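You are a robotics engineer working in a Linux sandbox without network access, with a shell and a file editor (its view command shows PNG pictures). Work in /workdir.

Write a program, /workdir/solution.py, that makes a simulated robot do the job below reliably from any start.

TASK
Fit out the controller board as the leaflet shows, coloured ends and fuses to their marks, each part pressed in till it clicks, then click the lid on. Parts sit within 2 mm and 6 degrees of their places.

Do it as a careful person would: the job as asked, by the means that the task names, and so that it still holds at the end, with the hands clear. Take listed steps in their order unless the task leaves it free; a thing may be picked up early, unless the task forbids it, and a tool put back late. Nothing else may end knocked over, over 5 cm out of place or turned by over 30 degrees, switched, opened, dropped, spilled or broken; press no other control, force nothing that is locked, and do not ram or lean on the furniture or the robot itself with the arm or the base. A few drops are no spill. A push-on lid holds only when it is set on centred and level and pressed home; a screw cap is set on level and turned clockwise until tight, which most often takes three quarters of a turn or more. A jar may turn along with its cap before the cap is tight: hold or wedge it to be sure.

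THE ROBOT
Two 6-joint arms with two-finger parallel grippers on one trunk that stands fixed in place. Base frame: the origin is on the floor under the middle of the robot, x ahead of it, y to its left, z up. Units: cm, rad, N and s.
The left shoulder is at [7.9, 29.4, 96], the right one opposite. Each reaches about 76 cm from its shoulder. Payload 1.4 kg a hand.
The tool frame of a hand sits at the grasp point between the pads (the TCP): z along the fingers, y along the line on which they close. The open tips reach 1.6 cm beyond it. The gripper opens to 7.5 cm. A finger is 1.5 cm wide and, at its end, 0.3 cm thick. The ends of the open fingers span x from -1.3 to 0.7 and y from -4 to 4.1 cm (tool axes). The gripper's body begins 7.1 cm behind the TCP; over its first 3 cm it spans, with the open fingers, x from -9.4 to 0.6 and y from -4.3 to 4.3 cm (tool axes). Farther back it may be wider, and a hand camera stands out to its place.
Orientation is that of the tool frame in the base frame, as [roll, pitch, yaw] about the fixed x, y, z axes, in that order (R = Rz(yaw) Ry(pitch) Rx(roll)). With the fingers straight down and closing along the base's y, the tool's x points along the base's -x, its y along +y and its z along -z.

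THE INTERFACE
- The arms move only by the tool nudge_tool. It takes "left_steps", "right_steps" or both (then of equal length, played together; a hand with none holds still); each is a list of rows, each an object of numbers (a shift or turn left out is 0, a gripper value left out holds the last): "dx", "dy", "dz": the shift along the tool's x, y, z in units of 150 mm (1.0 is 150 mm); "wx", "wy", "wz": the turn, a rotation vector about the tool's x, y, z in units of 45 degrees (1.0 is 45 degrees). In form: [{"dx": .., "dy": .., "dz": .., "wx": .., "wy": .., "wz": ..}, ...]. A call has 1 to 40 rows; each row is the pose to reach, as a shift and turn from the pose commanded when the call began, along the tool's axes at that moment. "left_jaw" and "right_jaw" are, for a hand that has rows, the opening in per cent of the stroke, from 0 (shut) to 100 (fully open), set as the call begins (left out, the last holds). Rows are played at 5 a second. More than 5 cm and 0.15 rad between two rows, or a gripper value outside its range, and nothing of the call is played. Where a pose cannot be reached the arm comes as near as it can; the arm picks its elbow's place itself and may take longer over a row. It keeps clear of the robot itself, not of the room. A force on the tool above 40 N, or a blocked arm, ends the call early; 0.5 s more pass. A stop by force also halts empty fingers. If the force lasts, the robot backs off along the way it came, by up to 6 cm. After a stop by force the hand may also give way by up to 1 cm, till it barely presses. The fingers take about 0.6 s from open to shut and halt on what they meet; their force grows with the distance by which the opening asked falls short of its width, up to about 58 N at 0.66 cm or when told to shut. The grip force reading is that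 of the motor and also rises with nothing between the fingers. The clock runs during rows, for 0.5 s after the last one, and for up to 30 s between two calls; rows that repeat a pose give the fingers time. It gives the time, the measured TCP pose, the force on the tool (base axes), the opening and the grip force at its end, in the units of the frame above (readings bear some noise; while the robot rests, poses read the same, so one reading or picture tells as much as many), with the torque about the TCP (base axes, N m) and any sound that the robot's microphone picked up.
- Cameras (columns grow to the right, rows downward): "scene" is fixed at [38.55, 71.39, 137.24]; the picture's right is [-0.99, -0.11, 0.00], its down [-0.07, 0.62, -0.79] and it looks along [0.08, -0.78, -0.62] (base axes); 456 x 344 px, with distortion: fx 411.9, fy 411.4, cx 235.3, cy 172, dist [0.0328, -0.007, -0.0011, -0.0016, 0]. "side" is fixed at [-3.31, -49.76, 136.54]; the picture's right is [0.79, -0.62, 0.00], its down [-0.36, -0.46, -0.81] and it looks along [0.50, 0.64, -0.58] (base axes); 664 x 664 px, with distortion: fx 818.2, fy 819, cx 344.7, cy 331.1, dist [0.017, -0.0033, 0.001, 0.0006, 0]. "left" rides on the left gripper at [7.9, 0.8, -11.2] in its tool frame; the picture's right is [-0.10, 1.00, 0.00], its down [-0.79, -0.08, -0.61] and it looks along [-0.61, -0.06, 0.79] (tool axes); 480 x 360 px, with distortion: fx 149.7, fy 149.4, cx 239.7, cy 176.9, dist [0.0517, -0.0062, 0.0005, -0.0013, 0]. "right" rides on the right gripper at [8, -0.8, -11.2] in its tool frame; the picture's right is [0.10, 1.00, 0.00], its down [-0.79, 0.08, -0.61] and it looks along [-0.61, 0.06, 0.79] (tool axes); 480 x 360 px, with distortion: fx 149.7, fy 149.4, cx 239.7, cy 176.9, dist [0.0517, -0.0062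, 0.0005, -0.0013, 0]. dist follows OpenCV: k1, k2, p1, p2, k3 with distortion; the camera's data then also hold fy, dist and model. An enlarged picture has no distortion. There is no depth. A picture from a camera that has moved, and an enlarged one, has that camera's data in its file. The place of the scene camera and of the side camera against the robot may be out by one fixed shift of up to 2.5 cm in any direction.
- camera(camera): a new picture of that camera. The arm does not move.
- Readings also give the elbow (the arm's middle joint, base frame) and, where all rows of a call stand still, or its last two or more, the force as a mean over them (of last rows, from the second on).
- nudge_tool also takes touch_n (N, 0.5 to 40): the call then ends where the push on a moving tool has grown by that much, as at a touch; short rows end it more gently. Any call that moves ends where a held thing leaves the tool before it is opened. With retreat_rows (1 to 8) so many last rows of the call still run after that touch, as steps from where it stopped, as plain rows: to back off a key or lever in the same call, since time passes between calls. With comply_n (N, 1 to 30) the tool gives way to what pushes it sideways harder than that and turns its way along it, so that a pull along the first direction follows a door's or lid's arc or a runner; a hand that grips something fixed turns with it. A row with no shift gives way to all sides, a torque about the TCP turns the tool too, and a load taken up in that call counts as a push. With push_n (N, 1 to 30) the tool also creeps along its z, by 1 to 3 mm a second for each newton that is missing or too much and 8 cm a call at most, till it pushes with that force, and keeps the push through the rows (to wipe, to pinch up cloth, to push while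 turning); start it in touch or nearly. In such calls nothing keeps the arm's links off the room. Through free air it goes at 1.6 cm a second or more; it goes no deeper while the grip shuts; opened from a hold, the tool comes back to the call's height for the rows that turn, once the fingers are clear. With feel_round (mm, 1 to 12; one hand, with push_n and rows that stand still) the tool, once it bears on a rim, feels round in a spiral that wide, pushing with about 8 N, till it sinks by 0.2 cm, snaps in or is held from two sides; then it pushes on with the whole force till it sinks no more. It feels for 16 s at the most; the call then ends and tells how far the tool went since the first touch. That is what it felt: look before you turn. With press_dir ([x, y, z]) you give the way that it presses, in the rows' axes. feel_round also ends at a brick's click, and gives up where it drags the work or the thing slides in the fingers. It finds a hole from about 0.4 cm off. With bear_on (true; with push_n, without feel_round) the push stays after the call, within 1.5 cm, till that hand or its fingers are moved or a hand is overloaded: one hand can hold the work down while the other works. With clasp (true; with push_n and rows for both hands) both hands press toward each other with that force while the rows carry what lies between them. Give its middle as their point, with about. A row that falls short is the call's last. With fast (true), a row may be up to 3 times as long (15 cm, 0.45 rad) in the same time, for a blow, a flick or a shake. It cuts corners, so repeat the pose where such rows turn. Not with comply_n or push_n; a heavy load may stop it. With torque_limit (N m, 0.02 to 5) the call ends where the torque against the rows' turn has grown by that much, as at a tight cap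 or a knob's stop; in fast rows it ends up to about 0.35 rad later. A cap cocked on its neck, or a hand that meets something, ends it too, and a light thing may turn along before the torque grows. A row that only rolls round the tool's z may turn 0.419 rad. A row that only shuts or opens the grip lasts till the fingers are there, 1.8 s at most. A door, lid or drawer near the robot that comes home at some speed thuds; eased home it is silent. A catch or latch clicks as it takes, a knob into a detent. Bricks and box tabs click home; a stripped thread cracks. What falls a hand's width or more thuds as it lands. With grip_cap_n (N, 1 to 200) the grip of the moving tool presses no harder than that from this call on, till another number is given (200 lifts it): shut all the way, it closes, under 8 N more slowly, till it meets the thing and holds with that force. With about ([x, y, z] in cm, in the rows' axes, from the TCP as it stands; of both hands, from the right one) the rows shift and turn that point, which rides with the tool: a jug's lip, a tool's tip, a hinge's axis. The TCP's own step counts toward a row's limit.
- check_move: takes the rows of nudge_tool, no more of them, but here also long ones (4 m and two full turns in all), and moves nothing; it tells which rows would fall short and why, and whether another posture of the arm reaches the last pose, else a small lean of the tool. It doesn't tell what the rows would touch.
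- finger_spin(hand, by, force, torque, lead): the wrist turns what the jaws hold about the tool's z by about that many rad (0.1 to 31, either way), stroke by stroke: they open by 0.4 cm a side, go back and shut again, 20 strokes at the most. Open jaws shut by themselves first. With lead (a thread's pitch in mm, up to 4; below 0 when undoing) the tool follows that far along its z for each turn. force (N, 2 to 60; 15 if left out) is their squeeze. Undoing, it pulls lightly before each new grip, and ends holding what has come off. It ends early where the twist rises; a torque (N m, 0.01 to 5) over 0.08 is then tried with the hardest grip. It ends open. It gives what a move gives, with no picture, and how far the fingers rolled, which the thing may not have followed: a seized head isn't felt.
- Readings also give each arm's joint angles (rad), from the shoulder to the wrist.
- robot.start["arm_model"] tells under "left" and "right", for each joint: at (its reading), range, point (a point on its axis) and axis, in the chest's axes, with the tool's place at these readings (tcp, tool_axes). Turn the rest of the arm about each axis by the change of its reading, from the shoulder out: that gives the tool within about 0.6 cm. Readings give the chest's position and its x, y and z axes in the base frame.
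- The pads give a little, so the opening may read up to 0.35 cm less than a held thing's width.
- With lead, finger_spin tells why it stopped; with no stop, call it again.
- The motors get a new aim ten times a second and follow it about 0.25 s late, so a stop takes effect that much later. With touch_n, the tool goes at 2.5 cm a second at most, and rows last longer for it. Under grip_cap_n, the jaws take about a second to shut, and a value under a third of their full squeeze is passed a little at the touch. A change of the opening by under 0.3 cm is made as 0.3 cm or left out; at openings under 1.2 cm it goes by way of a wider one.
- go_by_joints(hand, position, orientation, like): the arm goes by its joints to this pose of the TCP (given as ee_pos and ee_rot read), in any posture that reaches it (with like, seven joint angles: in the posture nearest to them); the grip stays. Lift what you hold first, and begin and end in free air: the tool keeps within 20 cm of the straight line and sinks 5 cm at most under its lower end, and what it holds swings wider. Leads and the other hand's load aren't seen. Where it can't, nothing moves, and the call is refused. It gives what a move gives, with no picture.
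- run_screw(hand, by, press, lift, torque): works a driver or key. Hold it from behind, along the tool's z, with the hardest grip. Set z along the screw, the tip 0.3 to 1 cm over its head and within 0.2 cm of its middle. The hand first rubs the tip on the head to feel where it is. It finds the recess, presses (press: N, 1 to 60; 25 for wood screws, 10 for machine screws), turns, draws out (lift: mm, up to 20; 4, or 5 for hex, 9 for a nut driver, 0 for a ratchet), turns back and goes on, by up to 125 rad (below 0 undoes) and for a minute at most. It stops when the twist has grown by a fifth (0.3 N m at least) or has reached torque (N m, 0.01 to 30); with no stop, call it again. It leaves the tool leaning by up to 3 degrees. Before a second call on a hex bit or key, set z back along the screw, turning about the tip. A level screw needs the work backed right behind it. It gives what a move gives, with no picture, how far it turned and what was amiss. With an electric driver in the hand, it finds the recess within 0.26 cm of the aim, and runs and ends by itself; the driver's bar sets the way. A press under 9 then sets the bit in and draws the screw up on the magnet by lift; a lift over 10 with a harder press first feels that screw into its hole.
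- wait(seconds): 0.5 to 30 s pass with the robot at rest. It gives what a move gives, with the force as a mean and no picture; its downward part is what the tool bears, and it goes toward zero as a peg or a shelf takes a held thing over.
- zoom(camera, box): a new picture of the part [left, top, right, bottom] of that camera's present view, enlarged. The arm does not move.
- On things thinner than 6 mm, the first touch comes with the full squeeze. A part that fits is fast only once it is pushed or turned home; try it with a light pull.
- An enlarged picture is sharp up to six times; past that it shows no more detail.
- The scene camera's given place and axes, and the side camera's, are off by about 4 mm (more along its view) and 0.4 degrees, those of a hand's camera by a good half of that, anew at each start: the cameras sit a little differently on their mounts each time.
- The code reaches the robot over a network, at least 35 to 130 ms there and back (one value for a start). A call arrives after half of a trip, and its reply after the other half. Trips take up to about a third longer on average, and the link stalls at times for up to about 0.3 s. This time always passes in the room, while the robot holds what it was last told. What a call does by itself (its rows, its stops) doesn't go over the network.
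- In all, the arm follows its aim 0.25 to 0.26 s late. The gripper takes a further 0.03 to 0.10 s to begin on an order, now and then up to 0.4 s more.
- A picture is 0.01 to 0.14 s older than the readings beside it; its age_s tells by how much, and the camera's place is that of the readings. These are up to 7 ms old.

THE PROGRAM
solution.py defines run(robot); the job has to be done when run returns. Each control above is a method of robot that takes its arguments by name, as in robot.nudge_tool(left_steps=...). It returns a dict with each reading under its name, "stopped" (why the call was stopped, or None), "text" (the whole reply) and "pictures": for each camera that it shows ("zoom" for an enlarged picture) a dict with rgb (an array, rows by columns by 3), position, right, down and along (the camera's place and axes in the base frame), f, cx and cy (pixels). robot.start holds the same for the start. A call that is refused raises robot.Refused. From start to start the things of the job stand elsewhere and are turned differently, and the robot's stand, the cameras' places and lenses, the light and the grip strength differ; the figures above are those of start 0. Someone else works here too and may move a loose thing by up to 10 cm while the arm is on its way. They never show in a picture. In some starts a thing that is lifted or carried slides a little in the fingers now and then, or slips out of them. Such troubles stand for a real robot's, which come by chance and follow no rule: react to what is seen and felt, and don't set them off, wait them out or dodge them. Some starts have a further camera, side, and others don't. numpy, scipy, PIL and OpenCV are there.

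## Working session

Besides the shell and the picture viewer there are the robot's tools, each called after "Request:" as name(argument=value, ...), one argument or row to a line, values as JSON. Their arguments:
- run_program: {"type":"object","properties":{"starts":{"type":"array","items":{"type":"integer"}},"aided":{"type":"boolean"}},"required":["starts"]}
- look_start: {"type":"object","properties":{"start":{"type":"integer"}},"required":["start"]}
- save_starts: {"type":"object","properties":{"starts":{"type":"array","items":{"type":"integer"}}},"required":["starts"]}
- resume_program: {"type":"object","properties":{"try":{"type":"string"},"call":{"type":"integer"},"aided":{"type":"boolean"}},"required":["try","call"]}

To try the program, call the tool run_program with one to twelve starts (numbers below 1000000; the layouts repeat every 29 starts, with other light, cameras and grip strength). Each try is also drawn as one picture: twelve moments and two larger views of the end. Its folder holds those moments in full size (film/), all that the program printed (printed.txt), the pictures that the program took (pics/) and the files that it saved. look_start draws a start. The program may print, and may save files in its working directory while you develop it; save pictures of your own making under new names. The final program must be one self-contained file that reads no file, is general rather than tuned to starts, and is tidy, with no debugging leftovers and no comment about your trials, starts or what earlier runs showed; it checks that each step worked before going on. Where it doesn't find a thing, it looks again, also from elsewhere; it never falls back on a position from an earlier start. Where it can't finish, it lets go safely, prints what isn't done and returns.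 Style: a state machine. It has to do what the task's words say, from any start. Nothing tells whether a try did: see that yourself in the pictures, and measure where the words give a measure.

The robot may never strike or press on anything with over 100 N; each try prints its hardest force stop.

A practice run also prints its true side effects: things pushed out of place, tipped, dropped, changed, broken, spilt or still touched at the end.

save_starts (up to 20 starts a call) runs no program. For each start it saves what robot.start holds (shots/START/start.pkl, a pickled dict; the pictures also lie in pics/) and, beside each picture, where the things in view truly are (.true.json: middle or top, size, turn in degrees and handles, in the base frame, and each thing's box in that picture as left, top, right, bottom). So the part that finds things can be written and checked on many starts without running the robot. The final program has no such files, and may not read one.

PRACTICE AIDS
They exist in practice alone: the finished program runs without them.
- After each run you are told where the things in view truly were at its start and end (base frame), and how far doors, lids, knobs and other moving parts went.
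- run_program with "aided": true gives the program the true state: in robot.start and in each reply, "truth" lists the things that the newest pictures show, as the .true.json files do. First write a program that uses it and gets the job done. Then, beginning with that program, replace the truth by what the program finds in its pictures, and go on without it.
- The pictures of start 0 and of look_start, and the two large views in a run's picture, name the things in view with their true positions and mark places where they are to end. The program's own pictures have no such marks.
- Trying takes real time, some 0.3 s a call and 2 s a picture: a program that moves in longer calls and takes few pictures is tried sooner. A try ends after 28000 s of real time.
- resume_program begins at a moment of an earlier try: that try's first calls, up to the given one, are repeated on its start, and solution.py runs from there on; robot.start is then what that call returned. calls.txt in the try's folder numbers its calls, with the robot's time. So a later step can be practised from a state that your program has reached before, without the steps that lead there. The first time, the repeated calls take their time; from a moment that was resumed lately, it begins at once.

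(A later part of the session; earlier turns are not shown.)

```bash
cd /workdir && wc src/*.py && cat src/i_job.py
```

```text
   99   304  2255 src/a_geom.py
   75   558  4101 src/b_shapes0.py
   93   664  4562 src/b_shapes1.py
  219  1551 11616 src/c_vision.py
   78   520  4477 src/c_wseek.py
   91   626  4999 src/d_kin.py
  103   444  3959 src/e_belief.py
  225  1177 10632 src/f_arm.py
  200  1481 11206 src/g_plan.py
  103   645  5690 src/h_scene.py
  416  2049 19551 src/i_job.py
 1702 10019 83048 total
# ----------------------------------------------------------------------------- the job

class GiveUp(Exception):
    """The job cannot be finished."""


class Job:
    """The state machine.  Each state is a method that returns the next one."""

    def __init__(self, robot):
        self.rig = Rig(robot)
        self.scene = Scene(self.rig)
        self.planner = Planner(self.rig, self.scene.board, self.scene.tray)
        self.steps = [[Slot(*entry) for entry in step] for step in LEAFLET]
        self.transfer = self.part = self.arm = self.eye = self.aim = self.hint = self.stalled = None
        self.exits = [self.put_back, self.finish, None]
        self.setbacks = collections.Counter()
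        self.clicks = 0

    def run(self):
        state = self.calibrate
        while state:
            try:
                state = state()
            except Interrupted as stop:
                self.stalled, state = stop.args[0], self.recover
            except (GiveUp, self.rig.robot.Refused) as reason:
                print(f"Stopped: {reason}.")
                state = self.exits.pop(0)
        undone = [slot.kind.name for step in self.steps for slot in step if not slot.part]
        print("Not fitted: " + ", ".join(undone) if undone else "All parts and the lid have clicked in.")

    # ---- moves and looks that the states share

    def setback(self, what, most):
        self.setbacks[what, self.part] += 1
        if self.setbacks[what, self.part] > most:
            raise GiveUp(what)

    def load(self, arm):
        return self.part if arm and self.part and self.part.parent is arm else None

    def travel(self, arm, goal, opening=None):
        """Rise, cross at the least height that clears all things, and come down to goal."""
        load = self.load(arm)
        for height in np.arange(6.0, 14.0, 1.5):
            up, down = (shift(z=max(0.0, self.scene.level + height - apply(T, PINCH)[2])) for T in (arm.pose, goal))
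            if not (self.scene.board.parent and self.scene.tray.parent):
                continue
            path = np.array(arm.way(up @ arm.pose, down @ goal, 1.0))
            room = np.min(self.planner.hand_room(path, opening or arm.opening, load))
            if load:
                room = min(room, *(self.planner.gaps(apply(T @ load.local, load.kind.rim), load).min() for T in path))
            if room > 1.3:
                break
        end = arm.aim(goal)
        arm.glide(up @ arm.command, down @ end, end, hold=4, opening=opening)

    def park(self, arm):
        goal = hand(arm.chain.base + (19, 4 * np.sign(arm.chain.base[1]), 4), 0, 0)
        if norm(arm.pose[:3, 3] - goal[:3, 3]) > 5:
            self.travel(arm, goal)

    def nearest_first(self, point):
        """The arms whose cameras are not covered by the lid, by their distance from a point."""
        arms = [arm for arm in self.rig.arms if self.scene.lid.parent is not arm]
        return sorted(arms, key=lambda arm: norm(point - arm.chain.base))

    def face(self, arm, target, distance, elevation, swing=0.0):
        """Bring a hand's camera to look down at a point, past its fingers."""
        way = target - arm.chain.base
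        heading = np.arctan2(way[1], way[0]) + swing
        tool = hand((0, 0, 0), heading, min(75 * DEG - elevation, 32 * DEG))
        eye = target + distance * apply(spin(z=heading), (-np.cos(elevation), 0, np.sin(elevation)))
        goal = shift(*eye - apply(tool, arm.camera.local[:3, 3])) @ tool
        for _ in range(20):
            if arm.slack(goal) < 2:
                inward = arm.chain.base + 30 * way / norm(way) - goal[:3, 3]
                goal = shift(*inward[:2] / norm(inward[:2])) @ goal
        self.travel(arm, goal, None if self.load(arm) else STROKE)

    def goal(self):
        return self.transfer.ground.pose @ self.transfer.goal @ shift(*self.aim.aside)

    def tool_for(self, height):
        """The tool's pose that holds the part that high over its goal."""
        return self.goal() @ shift(z=height) @ inv(self.part.local)

    def offset(self):
        """The part's pose in the axes of its goal."""
        return inv(self.goal()) @ self.part.pose

    def gaps(self):
        """How far the rim of the part's foot is from its goal at most: sideways and upward."""
        gaps = apply(self.offset(), self.part.kind.rim) - self.part.kind.rim
        return norm(gaps[:, :2], axis=1).max(), gaps[:, 2].max()

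    def close_up(self, eye, margin=0.0):
        if self.part.kind is LID:
            return eye.snap(self.part.corners(1.0 + margin))
        return eye.snap(around(apply(self.part.pose, (0, 0, 0.7)), 3.8 + margin))

    def slip_doubt(self, slide, turn_deg):
        """The covariance of the held part's sliding and turning between the pads."""
        rates = adjoint(inv(self.part.local) @ shift(*PINCH))
        return rates @ doubt((slide, 0.04, slide), (1, turn_deg, 1)) @ rates.T

    def watch(self):
        """Look at the held part and, unless the lid shades it, at the board under it."""
        view = self.close_up(self.eye)
        if self.eye is not self.arm:
            self.part.loosen(doubt(0.05, 0.3))
        elif self.transfer.slot:
            self.scene.board.loosen(doubt((0.015, 0.015, 0), (0, 0, 0.05)))
            self.rig.observe(self.eye, view, self.scene.board, 0.35, doubt((0.25, 0.25, 0), (0, 0, 1.5)))
        self.rig.observe(self.eye, view, self.part, 0.35, self.slip_doubt(0.15, 4), self.eye is self.arm)
        return view

    def overlook(self, arm, point, swing=0.0):
        self.park(self.rig.other(arm))
        self.face(arm, np.array([*point[:2], self.scene.level]), 37, 57 * DEG, swing)

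    def locate(self, thing):
        """Find the board, the tray or the lid: roughly in a wide view, then from over it."""
        for swing, arm in itertools.product((0.0, 0.5, -0.5), self.nearest_first(self.eye.chain.base)):
            ahead = arm.chain.base * (1, 0.4, 1) + (40, 0, 0)
            thing.parent = None
            self.overlook(arm, ahead, swing)
            view = arm.snap(around(arm.pose[:3, 3], 30))
            for match in self.scene.seek_large(arm, view, thing, ahead * (1, 0, 1), 45)[:2]:
                self.eye = self.nearest_first(match.pose[:3, 3])[0]
                self.overlook(self.eye, match.pose[:3, 3], swing)
                self.scene.rest(thing, match.pose, VAGUE)
                if self.scene.confirm_large(self.eye, thing):
                    return
                thing.parent = None
        raise GiveUp("the board, the tray or the lid is not to be seen")

    def holding(self):
        return self.arm.opening > 0.6 * self.transfer.grasp.width

    def pinch(self):
        """Shut the fingers on the part, which they centre and square; tell whether they have it."""
        arm, part, grasp = self.arm, self.part, self.transfer.grasp
        arm.grip(0, 7)
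        if abs(arm.opening - grasp.width) > 0.25:
            return False
        pads = inv(arm.pose @ shift(*PINCH))
        planned = inv(grasp.tool @ shift(*PINCH))
        held = twisted(twist_of(pads @ part.pose @ inv(planned)) * (1, 0, 1, 0, 1, 0)) @ planned
        if part.shape is not part.kind.shape:
            self.scene.holders[part.kind].place(self.scene.table, part.local, RESTING)
            part.shape = part.kind.shape
        part.place(arm, shift(*PINCH) @ held, doubt(0, 0))
        part.loosen(self.slip_doubt(0.06, 1.5))
        return True

    def ease_off(self):
        with contextlib.suppress(Interrupted):
            self.arm.move(self.arm.pose, pace=0.6, hold=2)

    # ---- the states

    def calibrate(self):
        """Let each hand's camera see its own open fingers."""
        for self.eye in self.rig.arms[::-1]:
            for swing in (0.0, 0.5, -0.5):
                self.overlook(self.eye, self.eye.chain.base * (1, 0.4, 1) + (40, 0, 0), swing)
                if self.rig.observe_fingers(self.eye).found:
                    break
            else:
                raise GiveUp(f"the {self.eye.side} camera does not show its fingers")
        return self.survey

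    def survey(self):
        """Find the large things, and let both hands see them so that they agree on where they are."""
        scene = self.scene
        for thing in (scene.board, scene.lid, scene.tray):
            if not thing.parent:
                self.locate(thing)
        self.hint = (2 * scene.tray.middle + scene.board.middle) / 3
        for self.eye in (self.eye, self.rig.other(self.eye)):
            self.overlook(self.eye, self.hint)
            for thing in (scene.tray, scene.board):
                self.rig.observe(self.eye, self.eye.snap(thing.corners(3.0)), thing, 0.5)
        return self.search

    def search(self):
        """Look for the missing parts around the hint, from one place after another."""
        steps = sorted(itertools.product((0, -13, 13), (0, 13, -13), (0,)), key=lambda step: abs(step[0]) + 1.1 * abs(step[1]))
        for swing, arm in itertools.product((0.0, 0.6, -0.6), (self.eye, self.rig.other(self.eye))):
            if self.scene.missing():
                self.overlook(arm, self.hint, swing)
            for step in steps:
                if self.scene.missing():
                    self.scene.spot_parts(arm, self.hint + step)
        return self.choose

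    def choose(self):
        """Plan the next carry within the leaflet's first step that is not yet done."""
        slots = next(filter(None, ([slot for slot in step if not slot.part] for step in self.steps)), None)
        if not slots or self.put_back not in self.exits:
            return self.finish
        kinds = [slot.kind for slot in slots]
        held = self.load(self.arm)
        parts = [part for part in self.scene.parts if part.kind in kinds and part.parent is self.scene.table]
        transfer = self.planner.plan([held] if held else parts, slots) if held or parts else None
        if not transfer:
            self.setback(f"no {kinds[0].name} can be found and brought to its place", 1)
            return self.survey
        self.transfer, self.part, self.arm = transfer, transfer.part, transfer.arm
        self.eye = self.arm
        return self.carry if held else self.approach

    def approach(self):
        """Hover over the part and see that it is still there."""
        arm, part, grasp = self.arm, self.part, self.transfer.grasp
        self.park(self.rig.other(arm))
        self.travel(arm, shift(z=3.8) @ part.pose @ grasp.tool, grasp.width + 1.3)
        if self.scene.confirm(arm, self.close_up(arm, 0.8), part):
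            off = twist_of(inv(arm.pose) @ shift(z=3.8) @ part.pose @ grasp.tool)
            if norm(off[:3]) < 2.5 and norm(off[3:]) < 15 * DEG:
                return self.straddle
            self.setback(f"the hand does not get over the {part.kind.name}", 3)
            return self.choose
        self.setback(f"the {part.kind.name} is not where it was seen", 5)
        return self.forget

    def forget(self):
        self.hint, self.part.parent = self.part.middle, None
        return self.survey if self.part.kind is LID else self.search

    def straddle(self):
        """Bring the open fingers down on both sides of the part."""
        arm, part, grasp = self.arm, self.part, self.transfer.grasp
        for tries, height in enumerate([1.7, 0.5] + [0.0] * 7):
            arm.move(shift(z=height) @ part.pose @ grasp.tool, pace=0.7, hold=2)
            if not self.rig.observe(arm, self.close_up(arm), part, 0.35, RESTING).found:
                break
            off = (apply(arm.pose, PINCH) - apply(part.pose @ grasp.tool, PINCH)) / (0.06 + 0.03 * tries)
            if height == 0 and abs(off[2]) < 1 and abs(off @ arm.pose[:3, 1]) < 1.2 and norm(off) < 2:
                return self.take
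        self.setback(f"the fingers do not get around the {part.kind.name}", 3)
        arm.rise(3.5)
        return self.forget

    def take(self):
        """Grip and lift the part, and see how it lies in the fingers."""
        arm, part = self.arm, self.part
        if not self.pinch():
            self.setback(f"the {part.kind.name} cannot be gripped", 4)
            arm.grip(self.transfer.grasp.width + 1.3)
            arm.rise(3.5)
            return self.forget
        arm.rise(1.5)
        if not self.holding():
            return self.lose
        self.rig.observe(arm, self.close_up(arm), part, 0.35, self.slip_doubt(0.2, 5))
        return self.carry

    def carry(self):
        """Bring the part over its goal.  The lid blinds its hand, so the other one watches it."""
        arm = self.eye = self.arm
        self.clicks, self.aim = self.rig.clicks, Aim(self.part.kind)
        self.park(self.rig.other(arm))
        if self.part.kind is LID and self.transfer.slot:
            self.travel(arm, self.tool_for(9.0))
            self.eye = self.rig.other(arm)
            self.face(self.eye, self.scene.board.middle, 42, 33 * DEG)
        else:
            self.travel(arm, self.tool_for(3.3))
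        if not self.holding():
            return self.lose
        return self.sight if self.transfer.slot else self.set_down

    def sight(self):
        """See that the board is still there, and just where."""
        board, covered = self.scene.board, self.part.kind is LID
        board.loosen(doubt((0.3, 0.3, 0), (0, 0, 1)))
        view = self.eye.snap(board.corners(1.0) if covered else around(apply(board.pose, self.transfer.goal[:3, 3] / 2), 9))
        if self.rig.observe(self.eye, view, board, 0.52, doubt((1.0, 1.0, 0), (0, 0, 3))).found:
            return self.align
        self.setback("the board does not show under the hand", 3)
        self.locate(board)
        return self.choose

    def align(self):
        """Line the part up just over the mouth of its socket."""
        kind = self.part.kind
        hover = 1.7 * kind.play
        for height in ([3.5, 1.4] if kind is LID else [0.9]) + [hover] * 5:
            self.arm.move(self.tool_for(kind.depth + height), pace=0.7, hold=2)
            if not self.holding():
                return self.lose
            self.watch()
            astray, left = self.gaps()
            if astray < 0.9 * kind.play and left < kind.depth + 1.8 * hover:
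                break
        return self.press

    def press(self):
        """Set the part in and push it, a little harder each time, till it clicks."""
        arm, kind = self.arm, self.part.kind
        arm.move(self.tool_for(kind.depth - 0.2), pace=0.3, hold=2)
        self.watch()
        tried = []
        for force in (4, 8, 12, 16, 19, 22, 25, 28, 31):
            astray, left = self.gaps()
            tried.append(self.offset()[:2, 3] + self.aim.aside)
            perched = left > kind.depth - 0.13 + 0.03 * self.aim.misses
            if arm.adrift or astray > (1.8 if perched else 2.7) * kind.play or (perched and force > 12):
                self.aim.miss(apply(inv(self.goal()), self.eye.camera.pose[:3, 3]), tried, left)
                return self.retry
            with contextlib.suppress(Interrupted):
                arm.bear(self.tool_for(min(self.offset()[2, 3], kind.depth) - 0.1), self.part.pose[:3, 3], force)
            self.watch()
            if self.rig.clicks > self.clicks and self.gaps()[1] < kind.depth:
                self.transfer.slot.part = self.part
                return self.release
        self.aim.misses += 1
        return self.regrip if self.gaps()[1] < kind.depth / 2 and self.aim.misses % 3 else self.retry

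    def regrip(self):
        """The part stands in its socket but is not home: hold it higher, where the fingertips are free."""
        arm, part, board, grasp = self.arm, self.part, self.scene.board, self.transfer.grasp
        self.ease_off()
        part.place(board, inv(board.pose) @ part.pose, doubt(0.1, 1.5))
        arm.grip(arm.opening + 0.7)
        for _ in range(2):
            arm.move(shift(z=0.1) @ part.pose @ grasp.tool, pace=0.5, hold=3)
            self.rig.observe(self.eye, self.close_up(self.eye), part, 0.35)
        if self.pinch():
            return self.press
        raise GiveUp(f"the {part.kind.name} stands in its socket and cannot be gripped")

    def retry(self):
        """Draw the part out again; now and then take a new hold of it."""
        self.arm.rise(9.0 if self.part.kind is LID else 3.0)
        self.setback(f"the {self.part.kind.name} does not click in", 13)
        return self.put_back if self.aim.misses >= 4 and self.part.kind.stands else self.sight

    def put_back(self):
        """Plan to stand a held part on the tray."""
        for slot in (self.transfer.slot, None) if self.load(self.arm) else ():
            transfer = self.planner.detour(self.part, slot)
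            if transfer:
                self.transfer = transfer
                return self.carry
        return self.choose

    def set_down(self):
        """Stand the part on the tray, unless another has come to stand there."""
        loose = [part for part in self.scene.parts[:-1] if part.parent is self.scene.table]
        if not self.scene.vacant(self.arm, self.watch(), self.part.shape, self.goal()) and loose:
            self.setback("the tray has no free place", 3)
            for part in loose:
                part.parent = None
            self.hint = self.scene.tray.middle
            return self.search
        self.arm.move(self.tool_for(0.7), pace=0.7, hold=3)
        self.arm.touch_down([0.45] + [0.15] * 8)
        return self.release

    def release(self):
        """Ease off, open the fingers a little and draw them straight up."""
        arm, part = self.arm, self.part
        if self.transfer.slot:
            self.ease_off()
            part.place(self.scene.board, self.transfer.goal, doubt(0.1, 1.5))
        else:
            self.scene.rest(part, part.pose, RESTING)
        arm.grip(arm.opening + 0.9)
        arm.rise(3.5, hold=2)
        return self.inspect

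    def inspect(self):
        """See that the part has stayed where it was left, if need be from farther off."""
        for distance in (0, 22):
            if distance:
                self.face(self.eye, self.part.middle, distance, 55 * DEG)
            view = self.close_up(self.eye)
            if self.transfer.slot and self.eye is self.arm:
                self.rig.observe(self.eye, view, self.scene.board, 0.35)
            if self.rig.observe(self.eye, view, self.part, 0.35).found:
                return self.choose
        return self.lose

    def lose(self):
        if self.transfer.slot:
            self.transfer.slot.part = None
        self.setback(f"the {self.part.kind.name} keeps slipping away", 3)
        return self.forget

    def recover(self):
        """Back off from whatever cut a move short."""
        self.setback("the arm keeps being stopped", 4)
        self.rig.take(self.rig.robot.wait(seconds=1.0))
        if self.stalled is self.arm and not self.load(self.arm):
            self.arm.grip(max(self.arm.opening, self.transfer.grasp.width + 1.0))
        self.stalled.rise(3.0)
        if self.load(self.arm) and not self.holding():
            return self.lose
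        return self.choose if self.transfer else self.calibrate

    def finish(self):
        """Let go of a part that is still held where it rests on something, and take both hands away."""
        if self.load(self.arm):
            self.arm.touch_down([0.4] * 40)
            self.part.parent = None
            self.arm.grip(self.arm.opening + 0.9)
        for arm in self.rig.arms:
            self.park(arm)


def run(robot):
    Job(robot).run()
```

```bash
cd /workdir && cat src/f_arm.py
```

```text
# ----------------------------------------------------------------------------- arms

STROKE = 7.5
GRIP_FORCE = 40
PINCH = np.array([-0.05, 0.0, 0.85])
OFFSET_SPREAD = np.array([0.7, 1.0, 1.0, 4.0, 2.0, 2.0]) * DEG
PLAY_SPREAD = np.array([0.13, 0.15, 0.15, 0.3, 0.3, 0.3]) * DEG
FRICTION_LAG = np.array([0.05, 0.25, 0.1, 0.42, 0.42, 0.58]) * DEG
GIVE_PER_N_CM = np.array([0.14, 0.14, 0.14, 3.8, 4.0, 5.3]) * DEG / 100


class Interrupted(Exception):
    """A move was cut short."""


class Arm:
    """An arm with its gripper and camera.  Its pose is the belief of where the tool truly is."""

    def __init__(self, rig, side):
        self.rig, self.side, self.belief = rig, side, rig.belief
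        self.chain = Chain(rig.robot.start, side)
        self.command, self.adrift = self.reading(), False
        self.angles = self.chain.joints(self.command)
        self.errors = np.zeros(15)
        self.span = self.belief.add(np.diag(np.r_[1.5, 0.7, 0.7, OFFSET_SPREAD, PLAY_SPREAD] ** 2), self.correct)
        self.lens = rig.robot.start["pictures"][side]
        self.camera = Frame(self.belief, inv(self.command) @ picture_pose(self.lens), doubt(0.3, 0.3), self)
        self.correct(self.errors)

    def correct(self, step):
        """The errors are a shift of the whole arm, lasting joint offsets and passing ones."""
        self.errors = self.errors + step
        T, self.joint_rates = self.chain.forward(self.angles + self.errors[3:9] + self.errors[9:])
        self.pose = shift(*self.errors[:3]) @ T

    def rates(self):
        shifts = np.r_[self.pose[:3, :3].T, np.zeros((3, 3))]
        return self.belief.rates(self.span, np.c_[shifts, self.joint_rates, self.joint_rates])

    def read(self, name):
        return self.rig.readings[f"{self.side}_{name}"]

    def reading(self):
        return pose(Rotation.from_euler("xyz", self.read("ee_rot")).as_matrix(), self.read("ee_pos"))

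    @property
    def opening(self):
        return self.read("grip_width")

    @property
    def push(self):
        """The upward force on the tool."""
        return self.rig.readings.get(f"{self.side}_mean force", self.read("wrist_force"))[2]

    def follow(self):
        """Take in a new reading; the passing errors are forgotten as the arm moves on."""
        angles = self.chain.joints(self.reading())
        travel = abs(angles - self.angles).max()
        keep = np.exp(-min(travel / 0.02, 0.12) - travel / 0.5)
        self.angles = angles
        self.belief.fade(self.span, np.r_[np.ones(9), np.full(6, keep)],
                         np.diag(np.r_[np.full(3, 0.03 ** 2 * travel), PLAY_SPREAD ** 2 * 0.2 * travel,
                                       PLAY_SPREAD ** 2 * (1 - keep ** 2)]))
        self.correct(np.r_[np.zeros(9), (keep - 1) * self.errors[9:]])

    def slack(self, goals):
        return self.chain.slack(shift(*-self.errors[:3]) @ goals, self.errors[3:9])

    def angles_for(self, goal):
        return self.chain.joints(self.chain.bent(shift(*-self.errors[:3]) @ goal)) - self.errors[3:9] - self.errors[9:]

    def aim(self, goal):
        """The command that brings the tool to goal, with a lead against each joint's friction."""
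        angles = self.angles_for(goal)
        return self.chain.forward(angles + FRICTION_LAG * np.tanh(3 * (angles - self.angles) / FRICTION_LAG))[0]

    def play(self, commands, opening=None, **options):
        units = np.r_[15.0, 15.0, 15.0, np.full(3, np.pi / 4)]
        rows = [dict(zip(("dx", "dy", "dz", "wx", "wy", "wz"), map(float, twist_of(inv(self.command) @ T) / units)))
                for T in commands]
        options[f"{self.side}_steps"] = rows
        if opening is not None:
            options[f"{self.side}_jaw"] = float(np.clip(100 * opening / STROKE, 0, 100))
        reply = self.rig.take(self.rig.robot.nudge_tool(**options))
        self.command = commands[-1]
        if reply["stopped"]:
            self.command, self.adrift = self.reading(), True
            raise Interrupted(self)

    def way(self, start, end, pace):
        """Eased rows, of pace (cm) at most, straight for the pads and within the wrist's range."""
        first, last = self.chain.joints(start), self.chain.joints(end)
        gap = apply(end, PINCH) - apply(start, PINCH)
        knots = [start] + [self.chain.forward(first + u * (last - first))[0] for u in (0.25, 0.5, 0.75)] + [end]
        if abs(last - first).max() < 0.5:
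            knots = [start, end]
        turn = max(norm(rotation_vector(inv(A) @ B)) for A, B in zip(knots, knots[1:])) * (len(knots) - 1)
        count = int(1.5 * max(norm(gap) / pace, turn / 0.14, abs(last - first).max() / 0.14)) + 1
        rows = []
        for u in np.arange(1, count + 1) / count:
            eased = u * u * (3 - 2 * u)
            knot = min(int(eased * (len(knots) - 1)), len(knots) - 2)
            turned = between(knots[knot], knots[knot + 1], eased * (len(knots) - 1) - knot)
            rows.append(pose(turned[:3, :3], apply(start, PINCH) + eased * gap) @ shift(*-PINCH))
        return rows

    def glide(self, *commands, pace=2.5, hold=1, **options):
        """Command straight moves from one pose to the next."""
        commands = [self.chain.bent(T) for T in commands]
        rows = [self.chain.bent(row) for A, B in zip((self.command, *commands), commands) for row in self.way(A, B, pace)]
        rows += rows[-1:] * hold
        for i in range(0, len(rows), 40):
            self.play(rows[i:i + 40], **options)

    def move(self, goal, **options):
        self.glide(self.aim(goal), **options)

    def rise(self, height, **options):
        self.move(shift(z=height) @ self.pose, pace=1.0, **options)
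        if self.adrift:
            self.settle()

    def settle(self):
        """Shake the joints free of friction, so that the reading tells the command that a stop has left."""
        angles = self.chain.joints(self.command)
        swings = np.r_[np.linspace(3, 0, 28) * np.tile((1, 1, -1, -1), 7), 0, 0]
        self.play([self.chain.forward(angles + swing * FRICTION_LAG)[0] for swing in swings])
        self.command, self.adrift = self.reading(), False

    def touch_down(self, steps):
        """Go down step by step until something bears the tool."""
        free = self.push
        for step in steps:
            self.glide(shift(z=-step) @ self.command, pace=0.3, hold=3)
            if self.push > max(free, 0) + 2.5:
                break

    def grip(self, opening, rows=4):
        self.play([self.command] * rows, opening, grip_cap_n=GRIP_FORCE)

    def bear(self, goal, point, force):
        """Keep the tool at goal while the soft joints push it straight down through a point.

        A slight side force circles meanwhile, which frees a part that binds.
        """
        angles = self.angles_for(goal)
        levers = (adjoint(shift(*-point) @ self.pose) @ self.joint_rates)[:3]
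        sways = (0.4 + 0.06 * force) * np.r_[np.linspace(1, 0.3, 12), 0, 0, 0] * np.exp(1j * np.pi / 3 * np.arange(15))
        rows = [self.chain.forward(angles + GIVE_PER_N_CM * ((sway.real, sway.imag, -force) @ levers))[0] for sway in sways]
        self.play(self.way(self.command, rows[-1], 0.6) + rows)

    def snap(self, points):
        """An enlarged picture from the hand's camera that takes in those points."""
        whole = np.array(self.lens["rgb"].shape[1::-1])
        seen = apply(inv(self.camera.pose), points)
        rays = seen[:, :2] / np.maximum(seen[:, 2:], 1.0)
        squares = np.minimum((rays ** 2).sum(1, keepdims=True), 3.0)
        k1, k2 = self.lens.get("dist", (0, 0))[:2]
        pixels = rays * (1 + k1 * squares + k2 * squares ** 2) * self.lens["f"] + (self.lens["cx"], self.lens["cy"])
        size = np.rint(whole * np.clip((np.ptp(pixels, axis=0) / whole).max(), 1 / 6, 1))
        corner = np.clip(np.rint((pixels.min(0) + pixels.max(0) - size) / 2), 0, whole - size)
        box = [int(v) for v in (*corner, *(corner + size))]
        return View(self.rig.robot.zoom(camera=self.side, box=box)["pictures"]["zoom"], self.camera.pose)


class Rig:
    """The robot, its latest readings, and the belief about it and the things before it."""

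    def __init__(self, robot):
        self.robot, self.readings = robot, robot.start
        self.belief = Belief()
        self.arms = [Arm(self, side) for side in ("left", "right")]
        self.things = []
        self.clicks = 0

    def other(self, arm):
        return self.arms[arm is self.arms[0]]

    def add(self, shape, kind=None):
        self.things.append(Thing(self.belief, shape, kind))
        return self.things[-1]

    def known(self, *but):
        return [thing for thing in self.things if thing.parent and thing not in but]

    def take(self, reply):
        self.readings = reply
        self.clicks += any(sound in str(reply.get("heard")) for sound in ("snap", "click"))
        for arm in self.arms:
            arm.follow()
        return reply

    def bodies(self, arm, but=None):
        """All that an arm's camera may see, its own hand first, in that camera's axes."""
        eye = inv(arm.camera.pose)
        return ([(finger_shape(one.opening), eye @ one.pose) for one in (arm, self.other(arm))]
                + [(thing.shape, eye @ thing.pose) for thing in self.known(but)])

    def observe(self, arm, view, thing, least=0.45, jump=None, only_jump=False):
        """Fit a thing near where it is believed to be and, if it shows, update the belief.

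        jump is the covariance of a move that it may have made; it counts if the picture speaks for it.
        """
        guess, rates = thing.seen_from(arm.camera)
        spread = self.belief.spread(rates)
        wide = spread if jump is None else spread + jump
        seen = measure(view, thing.shape, guess, wide, self.bodies(arm, thing), least)
        if seen.found:
            if evidence(wide, seen.information, seen.pull) > evidence(spread, seen.information, seen.pull) + 3:
                thing.loosen(jump)
            elif only_jump:
                return seen
            self.belief.update(lambda: thing.seen_from(arm.camera), seen.information, seen.pull)
        return seen

    def observe_fingers(self, arm):
        """Learn from a picture of the fingers how the camera sits on the hand."""
        view = arm.snap(around(arm.pose[:3, 3], 5.5))
        rates = -adjoint(arm.camera.local) @ self.belief.rates(arm.camera.span)
        seen = measure(view, *self.bodies(arm)[0], self.belief.spread(rates), (), 0.55)
        if seen.found:
            self.belief.update(lambda: (inv(arm.camera.local), rates), seen.information, seen.pull)
        return seen
```

```bash
cd /workdir && cat src/g_plan.py src/h_scene.py src/c_wseek.py
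```

```text
# ----------------------------------------------------------------------------- planning

DOWN = pose(np.diag([-1.0, 1.0, -1.0]))
PAD = 0.75
BARRED = 100.0
DETOUR = 2.5
LINE_OF_SIGHT = [(0.5 + 7.4 * u, 0, 1.8 - 13.0 * u, -1.3) for u in np.linspace(0.2, 0.7, 7)]
HAND_BALLS = np.array([(x, y, -7.6, 0.5) for x in (-8.9, -4.4, 0.1) for y in (-3.8, 0, 3.8)]
                      + [(8.8, 0, -12.2, 2.7), (-4.4, 0, -16.6, 5.0), (-4.4, 0, -24.0, 5.5)] + LINE_OF_SIGHT)
FINGER_POINTS = np.array([(-0.8, 0.2, 1.6), (0.7, 0.2, 1.6), (-1.3, 0.5, 0.4), (0.7, 0.5, 0.4), (-2.5, 0.75, -1.3),
                          (-0.8, 0.75, -1.3), (0.8, 0.75, -1.3), (-4.0, 1.2, -2.6), (0.9, 1.2, -2.6), (-6.5, 2.0, -4.8)])


def hand(pinch, heading, lean):
    """The tool's pose with its pads at a point, its fingers leaning from straight down toward heading."""
    return shift(*pinch) @ spin(z=heading) @ spin(y=-lean) @ DOWN @ shift(*-PINCH)


class Grasp:
    """A way to hold a part: the tool's pose in the part's axes, and the width between the pads."""

    def __init__(self, heading, lean, middle, floor, width, cost):
        self.lean, self.width = lean, width
        self.tool = hand((0, middle, floor + PAD * (abs(np.sin(lean)) + np.cos(lean))), heading, lean)
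        self.cost = cost + ((lean - 12 * DEG) / (22 * DEG)) ** 2


class Kind:
    """A sort of part.  Its holds, across x and across y, give the y of the pads' middle,
    the lowest that they may reach, the width there and a cost.  mouth and seat are the heights
    of its foot as it enters its socket and when it is home; it enters if it is off by less than play."""

    def __init__(self, name, shape, holds, mouth, seat, two_way=False, upright=None, play=0.15):
        self.name, self.shape, self.seat, self.depth, self.play = name, shape, seat, mouth - seat, play
        self.stands, self.upright = not upright, upright or shape
        self.turns = [np.eye(4), spin(z=np.pi)] if two_way else [np.eye(4)]
        self.grasps = [Grasp(heading * DEG, lean * DEG, *holds[heading % 180 == 0])
                       for heading in (0, 90, 180, 270) for lean in range(-25, 51, 5)]
        (x0, y0), (x1, y1) = shape.low[:2], shape.high[:2]
        ends = [(x0, y0, 0), (x1, y0, 0), (x1, y1, 0), (x0, y1, 0)]
        self.rim = np.concatenate([np.linspace(a, b, int(norm(np.subtract(a, b)) / 1.5) + 1, endpoint=False)
                                   for a, b in zip(ends, ends[1:] + ends[:1])])


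DRIVER = Kind("motor driver", driver_shape(), [(0.25, 1.3, 1.0, 0), (0, 0.95, 1.94, 1.5)], 1.72, 1.17)
FUSES = {paint: Kind(f"{paint} fuse", Shape(fuse_solids(paint), 3), [(0, 0.95, 1.8, 3), (0, 0.95, 0.43, 0)], 1.79, 1.14,
                     True, Shape(fuse_solids(paint) + holder_solids(), 4)) for paint in FUSE_SOCKETS}
TERMINAL = Kind("terminal block", terminal_shape(), [(-0.05, 1.15, 1.98, 0), (0, 1.15, 1.32, 0)], 1.88, 1.03)
RELAY = Kind("relay", relay_shape(), [(0, 1.1, 1.73, 0), (0, 1.1, 2.23, 0)], 1.71, 1.17, True)
RADIO = Kind("radio module", radio_shape(), [(0.15, 1.15, 1.69, 0), (0.4, 1.15, 2.3, 0.5)], 1.72, 1.14)
LID = Kind("lid", lid_shape(), [(0, 4.65, 4.9, 0), (0, 4.65, 4.9, 0)], 1.55, 0.7, True, play=0.3)
LEAFLET = [[(DRIVER, socket) for socket in DRIVER_SOCKETS],
           [(FUSES[paint], socket) for paint, socket in FUSE_SOCKETS.items()],
           [(TERMINAL, socket) for socket in TERMINAL_SOCKETS],
           [(RELAY, RELAY_SOCKET), (RADIO, RADIO_SOCKET)],
           [(LID, (0.0, 0.0))]]


class Slot:
    """A place on the board, and the part that has clicked into it."""

    def __init__(self, kind, socket):
        self.kind, self.part = kind, None
        self.seats = [shift(*socket, kind.seat) @ turn for turn in kind.turns]


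class Aim:
    """Where to set a part in.  A picture misjudges it most along the line of sight,
    so each miss is taken as news of where on that line the socket lies."""

    def __init__(self, kind):
        self.kind, self.misses, self.aside = kind, 0, np.zeros(2)
        self.errors = kind.play * np.linspace(-5, 5, 101)
        self.odds = 1 / (1 + (self.errors / kind.play / 1.5) ** 2)

    def miss(self, sight, tried, left):
        """The part did not enter at the places tried, and came to rest with that way left to go."""
        places, play = np.outer(self.errors, sight / norm(sight)), self.kind.play
        nearest = norm(places[:, None, :2] - tried, axis=-1).min(1)
        self.odds *= 1 - 0.85 * np.exp(-(nearest / play) ** 4)
        by_height = 0.03 + np.exp(-((left - self.kind.depth - places[:, 2]) / 0.24) ** 2)
        self.aside = places[(self.odds * by_height).argmax(), :2]
        self.misses += 1


class Transfer:
    """One carry of a part to a goal in the axes of its ground: into a slot, or else onto the tray."""

    def __init__(self, cost, part, arm, grasp, ground, goal, slot=None):
        self.cost, self.part, self.arm, self.grasp = cost, part, arm, grasp
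        self.ground, self.goal, self.slot = ground, goal, slot


def box_gap(points, thing):
    """How far points lie outside the box around a thing."""
    local = apply(inv(thing.pose), points)
    beyond = np.maximum(thing.shape.low - local, local - thing.shape.high)
    return norm(np.maximum(beyond, 0), axis=-1) + np.minimum(beyond.max(-1), 0)


def shortfall(room, ample, least):
    """A cost that is 0 with ample room, grows as it shrinks, and bars less than the least."""
    part = np.maximum((ample - room) / (ample - least), 0)
    return 4 * part ** 2 + BARRED * (part > 1)


class Planner:
    """Weighs the arms' ways to hold and carry a part, for reach and for room around the hand."""

    def __init__(self, rig, board, tray):
        self.rig, self.board, self.tray = rig, board, tray

    def gaps(self, points, part):
        """The distance from points to the table and to all things on it but the part."""
        gaps = [box_gap(points, thing) for thing in self.rig.known(part, self.board, self.tray)]
        return np.min([points[..., 2] - self.tray.pose[2, 3] - TRAY_FLOOR + 0.1, *gaps], 0)

    def hand_room(self, tools, openings, part):
        """The room around the fingers and around the rest of the hand, which also keeps
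        above whatever may stand to the left and right of the work."""
        fingers = FINGER_POINTS + np.broadcast_to(openings, len(tools))[:, None, None] * np.array([0, 0.5, 0])
        local = np.concatenate([fingers, fingers * (1, -1, 1), np.tile(HAND_BALLS[:, :3], (len(tools), 1, 1))], 1)
        points = local @ tools[:, :3, :3].transpose(0, 2, 1) + tools[:, None, :3, 3]
        gaps, count = self.gaps(points, part), 2 * len(FINGER_POINTS)
        work = np.r_[self.board.corners(), self.tray.corners()]
        balls = points[:, count:]
        aside = np.maximum(work[:, 1].min() - balls[..., 1], balls[..., 1] - work[:, 1].max())
        outside = np.maximum(3.0 - aside, balls[..., 2] - work[:, 2].min() - 7.0)
        return gaps[:, :count].min(1), (np.minimum(gaps[:, count:], outside) - HAND_BALLS[:, 3]).min(1)

    def costs(self, part, places, grasps):
        """The cost of holding a part, per place, arm and grasp."""
        tools = np.array(places)[:, None] @ np.array([grasp.tool for grasp in grasps])
        slack = [np.minimum(arm.slack(tools), arm.slack(shift(z=4.0) @ tools) + 0.3) for arm in self.rig.arms]
        cost = shortfall(np.stack(slack, 1), 3.5, 1.0) + np.array([grasp.cost for grasp in grasps]) / 2
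        place, grasp = np.nonzero((cost < BARRED).any(1))
        if len(place):
            openings = np.array([g.width + 1.0 for g in grasps])
            fingers, rest = self.hand_room(tools[place, grasp], openings[grasp], part)
            cost[place, :, grasp] += (shortfall(fingers, 0.4, 0.0) + shortfall(rest, 2.0, 0.3))[:, None]
        return cost

    def picks(self, part):
        """The cost of taking a part, per arm and grasp; a held part leaves no choice."""
        grasps = part.kind.grasps
        if part.parent not in self.rig.arms:
            return self.costs(part, [part.pose], grasps)[0]
        costs = np.full((2, len(grasps)), BARRED)
        costs[self.rig.arms.index(part.parent), np.argmin([norm(rotation_vector(part.local @ g.tool)) for g in grasps])] = 0
        return costs

    def fits(self, slot):
        """The cost of filling a slot, per seat, arm and grasp; a low camera judges depth badly."""
        grazing = np.array([max(grasp.lean / DEG - 25, 0) / 8 for grasp in slot.kind.grasps])
        return self.costs(None, [self.board.pose @ seat for seat in slot.seats], slot.kind.grasps) + grazing ** 2

    def spots(self, part):
        """Poses on the tray where a part may be stood, and what their tightness costs."""
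        half = self.tray.shape.high[:2] - 0.4
        step = 1.0 if part.kind is LID else 2.0
        spots = np.array([flat_pose(x, y, TRAY_FLOOR, yaw * DEG) for x in np.arange(-14, 14.1, step)
                          for y in np.arange(-11, 11.1, step) for yaw in range(0, 360 // len(part.kind.turns), 30)])
        rims = part.kind.rim @ spots[:, :3, :3].transpose(0, 2, 1) + spots[:, None, :3, 3]
        room = (half - abs(rims[..., :2])).min((1, 2))
        for thing in self.rig.known(part, self.tray):
            room = np.minimum(room, box_gap(apply(self.tray.pose, rims + (0, 0, 0.3)), thing).min(1))
        cost = shortfall(room, 1.8, 0.6) / 2
        return spots[room > 0.6], cost[room > 0.6]

    def transfer(self, part, costs, ground, goals, slot=None):
        goal, arm, grasp = np.unravel_index(costs.argmin(), costs.shape)
        return Transfer(costs.min(), part, self.rig.arms[arm], part.kind.grasps[grasp], ground, goals[goal], slot)

    def plan(self, parts, slots):
        """The next carry toward filling the slots, far ones first, by way of the tray where that is easier."""
        options = []
        for (part, pick), (slot, fit) in itertools.product([(p, self.picks(p)) for p in parts], [(s, self.fits(s)) for s in slots]):
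            if part.kind is slot.kind:
                direct = self.transfer(part, pick + fit, self.board, slot.seats, slot)
                at_best = min(direct.cost, pick.min() + fit.min() + DETOUR)
                options.append((at_best - pick.min() / 2 - (self.board.pose @ direct.goal)[0, 3], at_best, direct))
        for _, at_best, best in sorted(options, key=lambda option: option[0]):
            if best.part.kind.stands and at_best < min(best.cost, BARRED):
                best = min(filter(None, (best, self.detour(best.part, best.slot))), key=lambda transfer: transfer.cost)
            if best.cost < BARRED:
                return best
        return None

    def detour(self, part, slot):
        """A carry to a spot on the tray; given a slot, to the one from which it is best filled."""
        spots, onward = self.spots(part)
        if not len(spots):
            return None
        stands = self.costs(part, self.tray.pose @ spots, part.kind.grasps)
        if slot:
            onward = onward + (stands + self.fits(slot).min(0)).min((1, 2)) + DETOUR
        best = self.transfer(part, self.picks(part) + stands + onward[:, None, None], self.tray, spots)
        return best if best.cost < BARRED else None


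# ----------------------------------------------------------------------------- scene

TABLE_BELOW_CHEST = 22.0
RESTING = doubt((0.4, 0.4, 0.02), (0.15, 0.15, 3))
VAGUE = doubt((1.5, 1.5, 0.02), (0.1, 0.1, 6))


class Scene:
    """The things of the job, and how they are found in pictures."""

    def __init__(self, rig):
        self.rig = rig
        level = rig.robot.start["chest position"][2] - TABLE_BELOW_CHEST
        self.table = Frame(rig.belief, shift(z=level), doubt((0, 0, 1.5), 0))
        self.board, self.tray = rig.add(board_shape()), rig.add(tray_shape())
        self.parts = [rig.add(kind.shape, kind) for step in LEAFLET for kind, _ in step]
        self.lid = self.parts[-1]
        self.holders = {kind: rig.add(Shape(holder_solids())) for kind in FUSES.values()}

    @property
    def level(self):
        return self.table.pose[2, 3]

    def floor(self, point):
        """The height over the table of what a part would rest on there."""
        inside = (abs(apply(inv(self.tray.pose), point)[:2]) < self.tray.shape.high[:2]).all()
        return TRAY_FLOOR if inside or not self.tray.parent else 0.0

    def missing(self):
        return [part for part in self.parts[:-1] if not part.parent]

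    def rest(self, thing, T, covariance):
        """Believe that a thing stands upright about there."""
        height = self.floor(T[:3, 3]) - thing.shape.low[2] if thing.kind else 0.0
        thing.place(self.table, flat_pose(*T[:2, 3], height, yaw_of(T)), covariance)

    def seek_large(self, arm, view, thing, middle, half):
        """Where within the arms' reach a view may show the board, the tray or the lid."""
        patch = Patch(view, (*middle[:2], self.level + 1), half, half / 90, self.rig.bodies(arm)[:2])
        matches = patch.seek(thing.shape, [shift(z=self.level)], 15 * DEG, 4)
        return [match for match in matches if match.share > 0.2
                and min(norm(match.pose[:2, 3] - one.chain.base[:2]) for one in self.rig.arms) < 66]

    def confirm_large(self, arm, thing):
        """Find a thing anew in an enlarged picture around where it is thought to be."""
        view = arm.snap(thing.corners(4.0))
        for match in self.seek_large(arm, view, thing, thing.middle, 30)[:1]:
            self.rest(thing, match.pose, VAGUE)
            if self.rig.observe(arm, view, thing, 0.4).found:
                return self.confirm(arm, arm.snap(thing.corners(1.0)), thing)
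        return False

    def candidates(self, arm, middle, half, kinds):
        """An enlarged picture around a point, and in it the best match for each unknown thing."""
        middle = np.array([*middle[:2], self.level + 1.7])
        view = arm.snap(middle + half * np.array([(np.cos(a), np.sin(a), 0) for a in np.arange(8) * np.pi / 4]))
        patch = Patch(view, middle, half, 0.05 + half / 200, self.rig.bodies(arm))
        matches = [(match, kind) for kind in dict.fromkeys(kinds)
                   for match in patch.seek(kind.upright, [shift(z=self.level + TRAY_FLOOR)], 30 * DEG, 7)]
        taken, found = [part.middle for part in self.parts[:-1] if part.parent], []
        for match, kind in sorted(matches, key=lambda pair: -pair[0].area * pair[0].share):
            spot = apply(match.pose, (kind.upright.low + kind.upright.high) / 2)
            if match.share > 0.18 and all(norm(spot - other) > 1.8 for other in taken):
                taken.append(spot)
                found.append((match, kind, spot))
        return view, found

    def spot_parts(self, arm, middle):
        """Look for the missing parts around a point, and then closely at each likely spot."""
        for _, likely, spot in self.candidates(arm, middle, 12.0, [part.kind for part in self.missing()])[1]:
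            if likely not in [part.kind for part in self.missing()]:
                continue
            view, found = self.candidates(arm, spot, 4.0, [part.kind for part in self.parts[:-1]])
            for match, kind, centre in found:
                part = next((part for part in self.missing() if part.kind is kind), None)
                if part and match.share > 0.33 and norm(centre - spot) < 2:
                    part.shape = kind.upright
                    self.rest(part, match.pose, RESTING)
                    if not self.rig.observe(arm, view, part, 0.5).found:
                        part.parent = None

    def confirm(self, arm, view, thing):
        """Measure a thing in a close view, and make sure of which way round it is."""
        thing.loosen(RESTING)
        guess, rates = thing.seen_from(arm.camera)
        middle = (thing.shape.low + thing.shape.high) / 2
        flip = shift(*middle) @ spin(z=np.pi) @ shift(*-middle)
        counts = [measure(view, thing.shape, T, self.rig.belief.spread(rates), self.rig.bodies(arm, thing), 0).count
                  for T in (guess, guess @ flip)]
        if counts[1] > 1.1 * counts[0]:
            thing.place(self.table, thing.local @ flip, RESTING)
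        return self.rig.observe(arm, view, thing, 0.57).found

    def vacant(self, arm, view, shape, T):
        """Whether a view shows nothing but the tray's hue around where a shape would stand at T."""
        pink, cell = PAINT_NAMES.index("pink"), 0.2
        lines = [np.arange(low - 0.7, high + 0.7, cell) for low, high in zip(shape.low[:2], shape.high[:2])]
        pixels = view.project(apply(inv(arm.camera.pose) @ T, np.stack(np.meshgrid(*lines, 0), -1).reshape(-1, 3)))
        bare = view.inside(pixels) & (cast(view, self.rig.bodies(arm), pixels)[2] == pink)
        strange = norm((tone(view.sample(pixels)) - PAINT_TONES[pink])[:, :2], axis=1) > 0.3
        return (bare & strange).sum() * cell ** 2 < 0.6


class Patch(View):
    """A square of the table from a view, redrawn as if that camera had looked straight down.

    It tells how much better each paint explains a pixel than the table and the known bodies do.
    """

    def __init__(self, view, middle, half, cell, bodies=()):
        self.pose, self.cell = pose(np.diag([1.0, -1.0, -1.0]), view.pose[:3, 3]), cell
        below = apply(inv(self.pose), middle)
        count = int(2 * half / cell)
        self.f, self.centre = below[2] / cell, (count - 1) / 2 - below[:2] / cell
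        source = view.project(apply(inv(view.pose), self.ground(pixel_grid(2 * count) / 2 - 0.25)))
        self.rgb = cv2.resize(view.sample(source), (count, count), interpolation=cv2.INTER_AREA)
        self.tones = tone(self.rgb)
        expected = cast(view, bodies, source[::2, ::2].reshape(-1, 2))[2].reshape(count, count)
        brush = np.ones((int(1.0 / cell) | 1,) * 2)
        near = {paint: cv2.dilate(np.uint8(expected == paint), brush) for paint in set(expected.flat) - {UNKNOWN}}
        self.shown = view.inside(source[::2, ::2]) & (near.get(PAINT_NAMES.index("finger"), 0) == 0)
        self.usual = np.max([likeness(self.tones, PAINT_NAMES.index("wood")),
                             *(where * likeness(self.tones, paint) for paint, where in near.items())], 0)
        self.gains = {}

    def ground(self, pixels):
        flat = (pixels - self.centre) * self.cell
        return apply(self.pose, np.concatenate([flat, np.full_like(flat[..., :1], self.f * self.cell)], -1))

    def gain(self, paint):
        if paint not in self.gains:
            odds = (0.1 + likeness(self.tones, paint)) / (0.1 + self.usual)
            self.gains[paint] = np.float32(self.shown * np.log(odds) / np.log(11))
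        return self.gains[paint]

    def hints(self, shape, most):
        """Pixels around which a shape's colours gather."""
        paints = set(shape.paints[shape.tracked[:, 0]]) - set(NEUTRAL)
        radius = np.sqrt(np.prod((shape.high - shape.low)[:2])) / self.cell / 2
        heat = cv2.GaussianBlur(np.max([self.gain(paint) for paint in paints], 0).clip(0), (0, 0), 0.6 * radius)
        peaks = (heat == cv2.dilate(heat, np.ones((int(2 * radius) | 1,) * 2))) & (heat > 0.2)
        return np.argwhere(peaks)[np.argsort(-heat[peaks])[:most], ::-1]

    def match(self, shape, rest, pixel):
        """Slide a shape, lying as rest, around a pixel: the area (cm2) and share that it explains, and where."""
        middle = apply(rest, (shape.low + shape.high) / 2)
        eye = self.pose[:3, 3]
        ray = self.ground(pixel) - eye
        T = shift(*(eye + ray * (middle[2] - eye[2]) / ray[2] - middle)[:2]) @ rest
        outline = self.project(apply(inv(self.pose) @ T, shape.corners)).reshape(-1, 2)
        count = int(np.ptp(outline, axis=0).max()) + 2
        slack = count // 4 + 1
        corner = np.floor(outline.min(0))
        paints = cast(self, [(shape, inv(self.pose) @ T)], corner + pixel_grid(count).reshape(-1, 2))[2].reshape(count, count)
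        total = np.zeros((2 * slack + 1,) * 2)
        for paint in set(paints.flat) - {UNKNOWN}:
            window = cv2.getRectSubPix(self.gain(paint), (count + 2 * slack,) * 2, tuple(corner + (count - 1) / 2))
            total += cv2.matchTemplate(window, np.float32(paints == paint), cv2.TM_CCORR)
        down, right = np.subtract(np.unravel_index(total.argmax(), total.shape), slack) * self.cell
        return Match(total.max() * self.cell ** 2, total.max() / max((paints != UNKNOWN).sum(), 1), shift(right, -down) @ T)

    def seek(self, shape, rests, step, most):
        """The best match at each hint, over the ways to lie and over turns by step, best first."""
        found = []
        for pixel in self.hints(shape, most):
            best = max((self.match(shape, spin(z=yaw) @ rest, pixel)
                        for rest in rests for yaw in np.arange(0, 2 * np.pi, step)), key=lambda m: m.area)
            for fine in (step / 3, step / 9):
                pixel = self.project(apply(inv(self.pose) @ best.pose, (shape.low + shape.high) / 2))
                best = max((self.match(shape, spin(z=yaw) @ best.pose, pixel) for yaw in (-fine, 0, fine)), key=lambda m: m.area)
            found.append(best)
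        return sorted(found, key=lambda m: -m.area)


Match = collections.namedtuple("Match", "area share pose")


def pixel_grid(count):
    return np.stack(np.meshgrid(np.arange(count), np.arange(count)), -1).astype(float)
```

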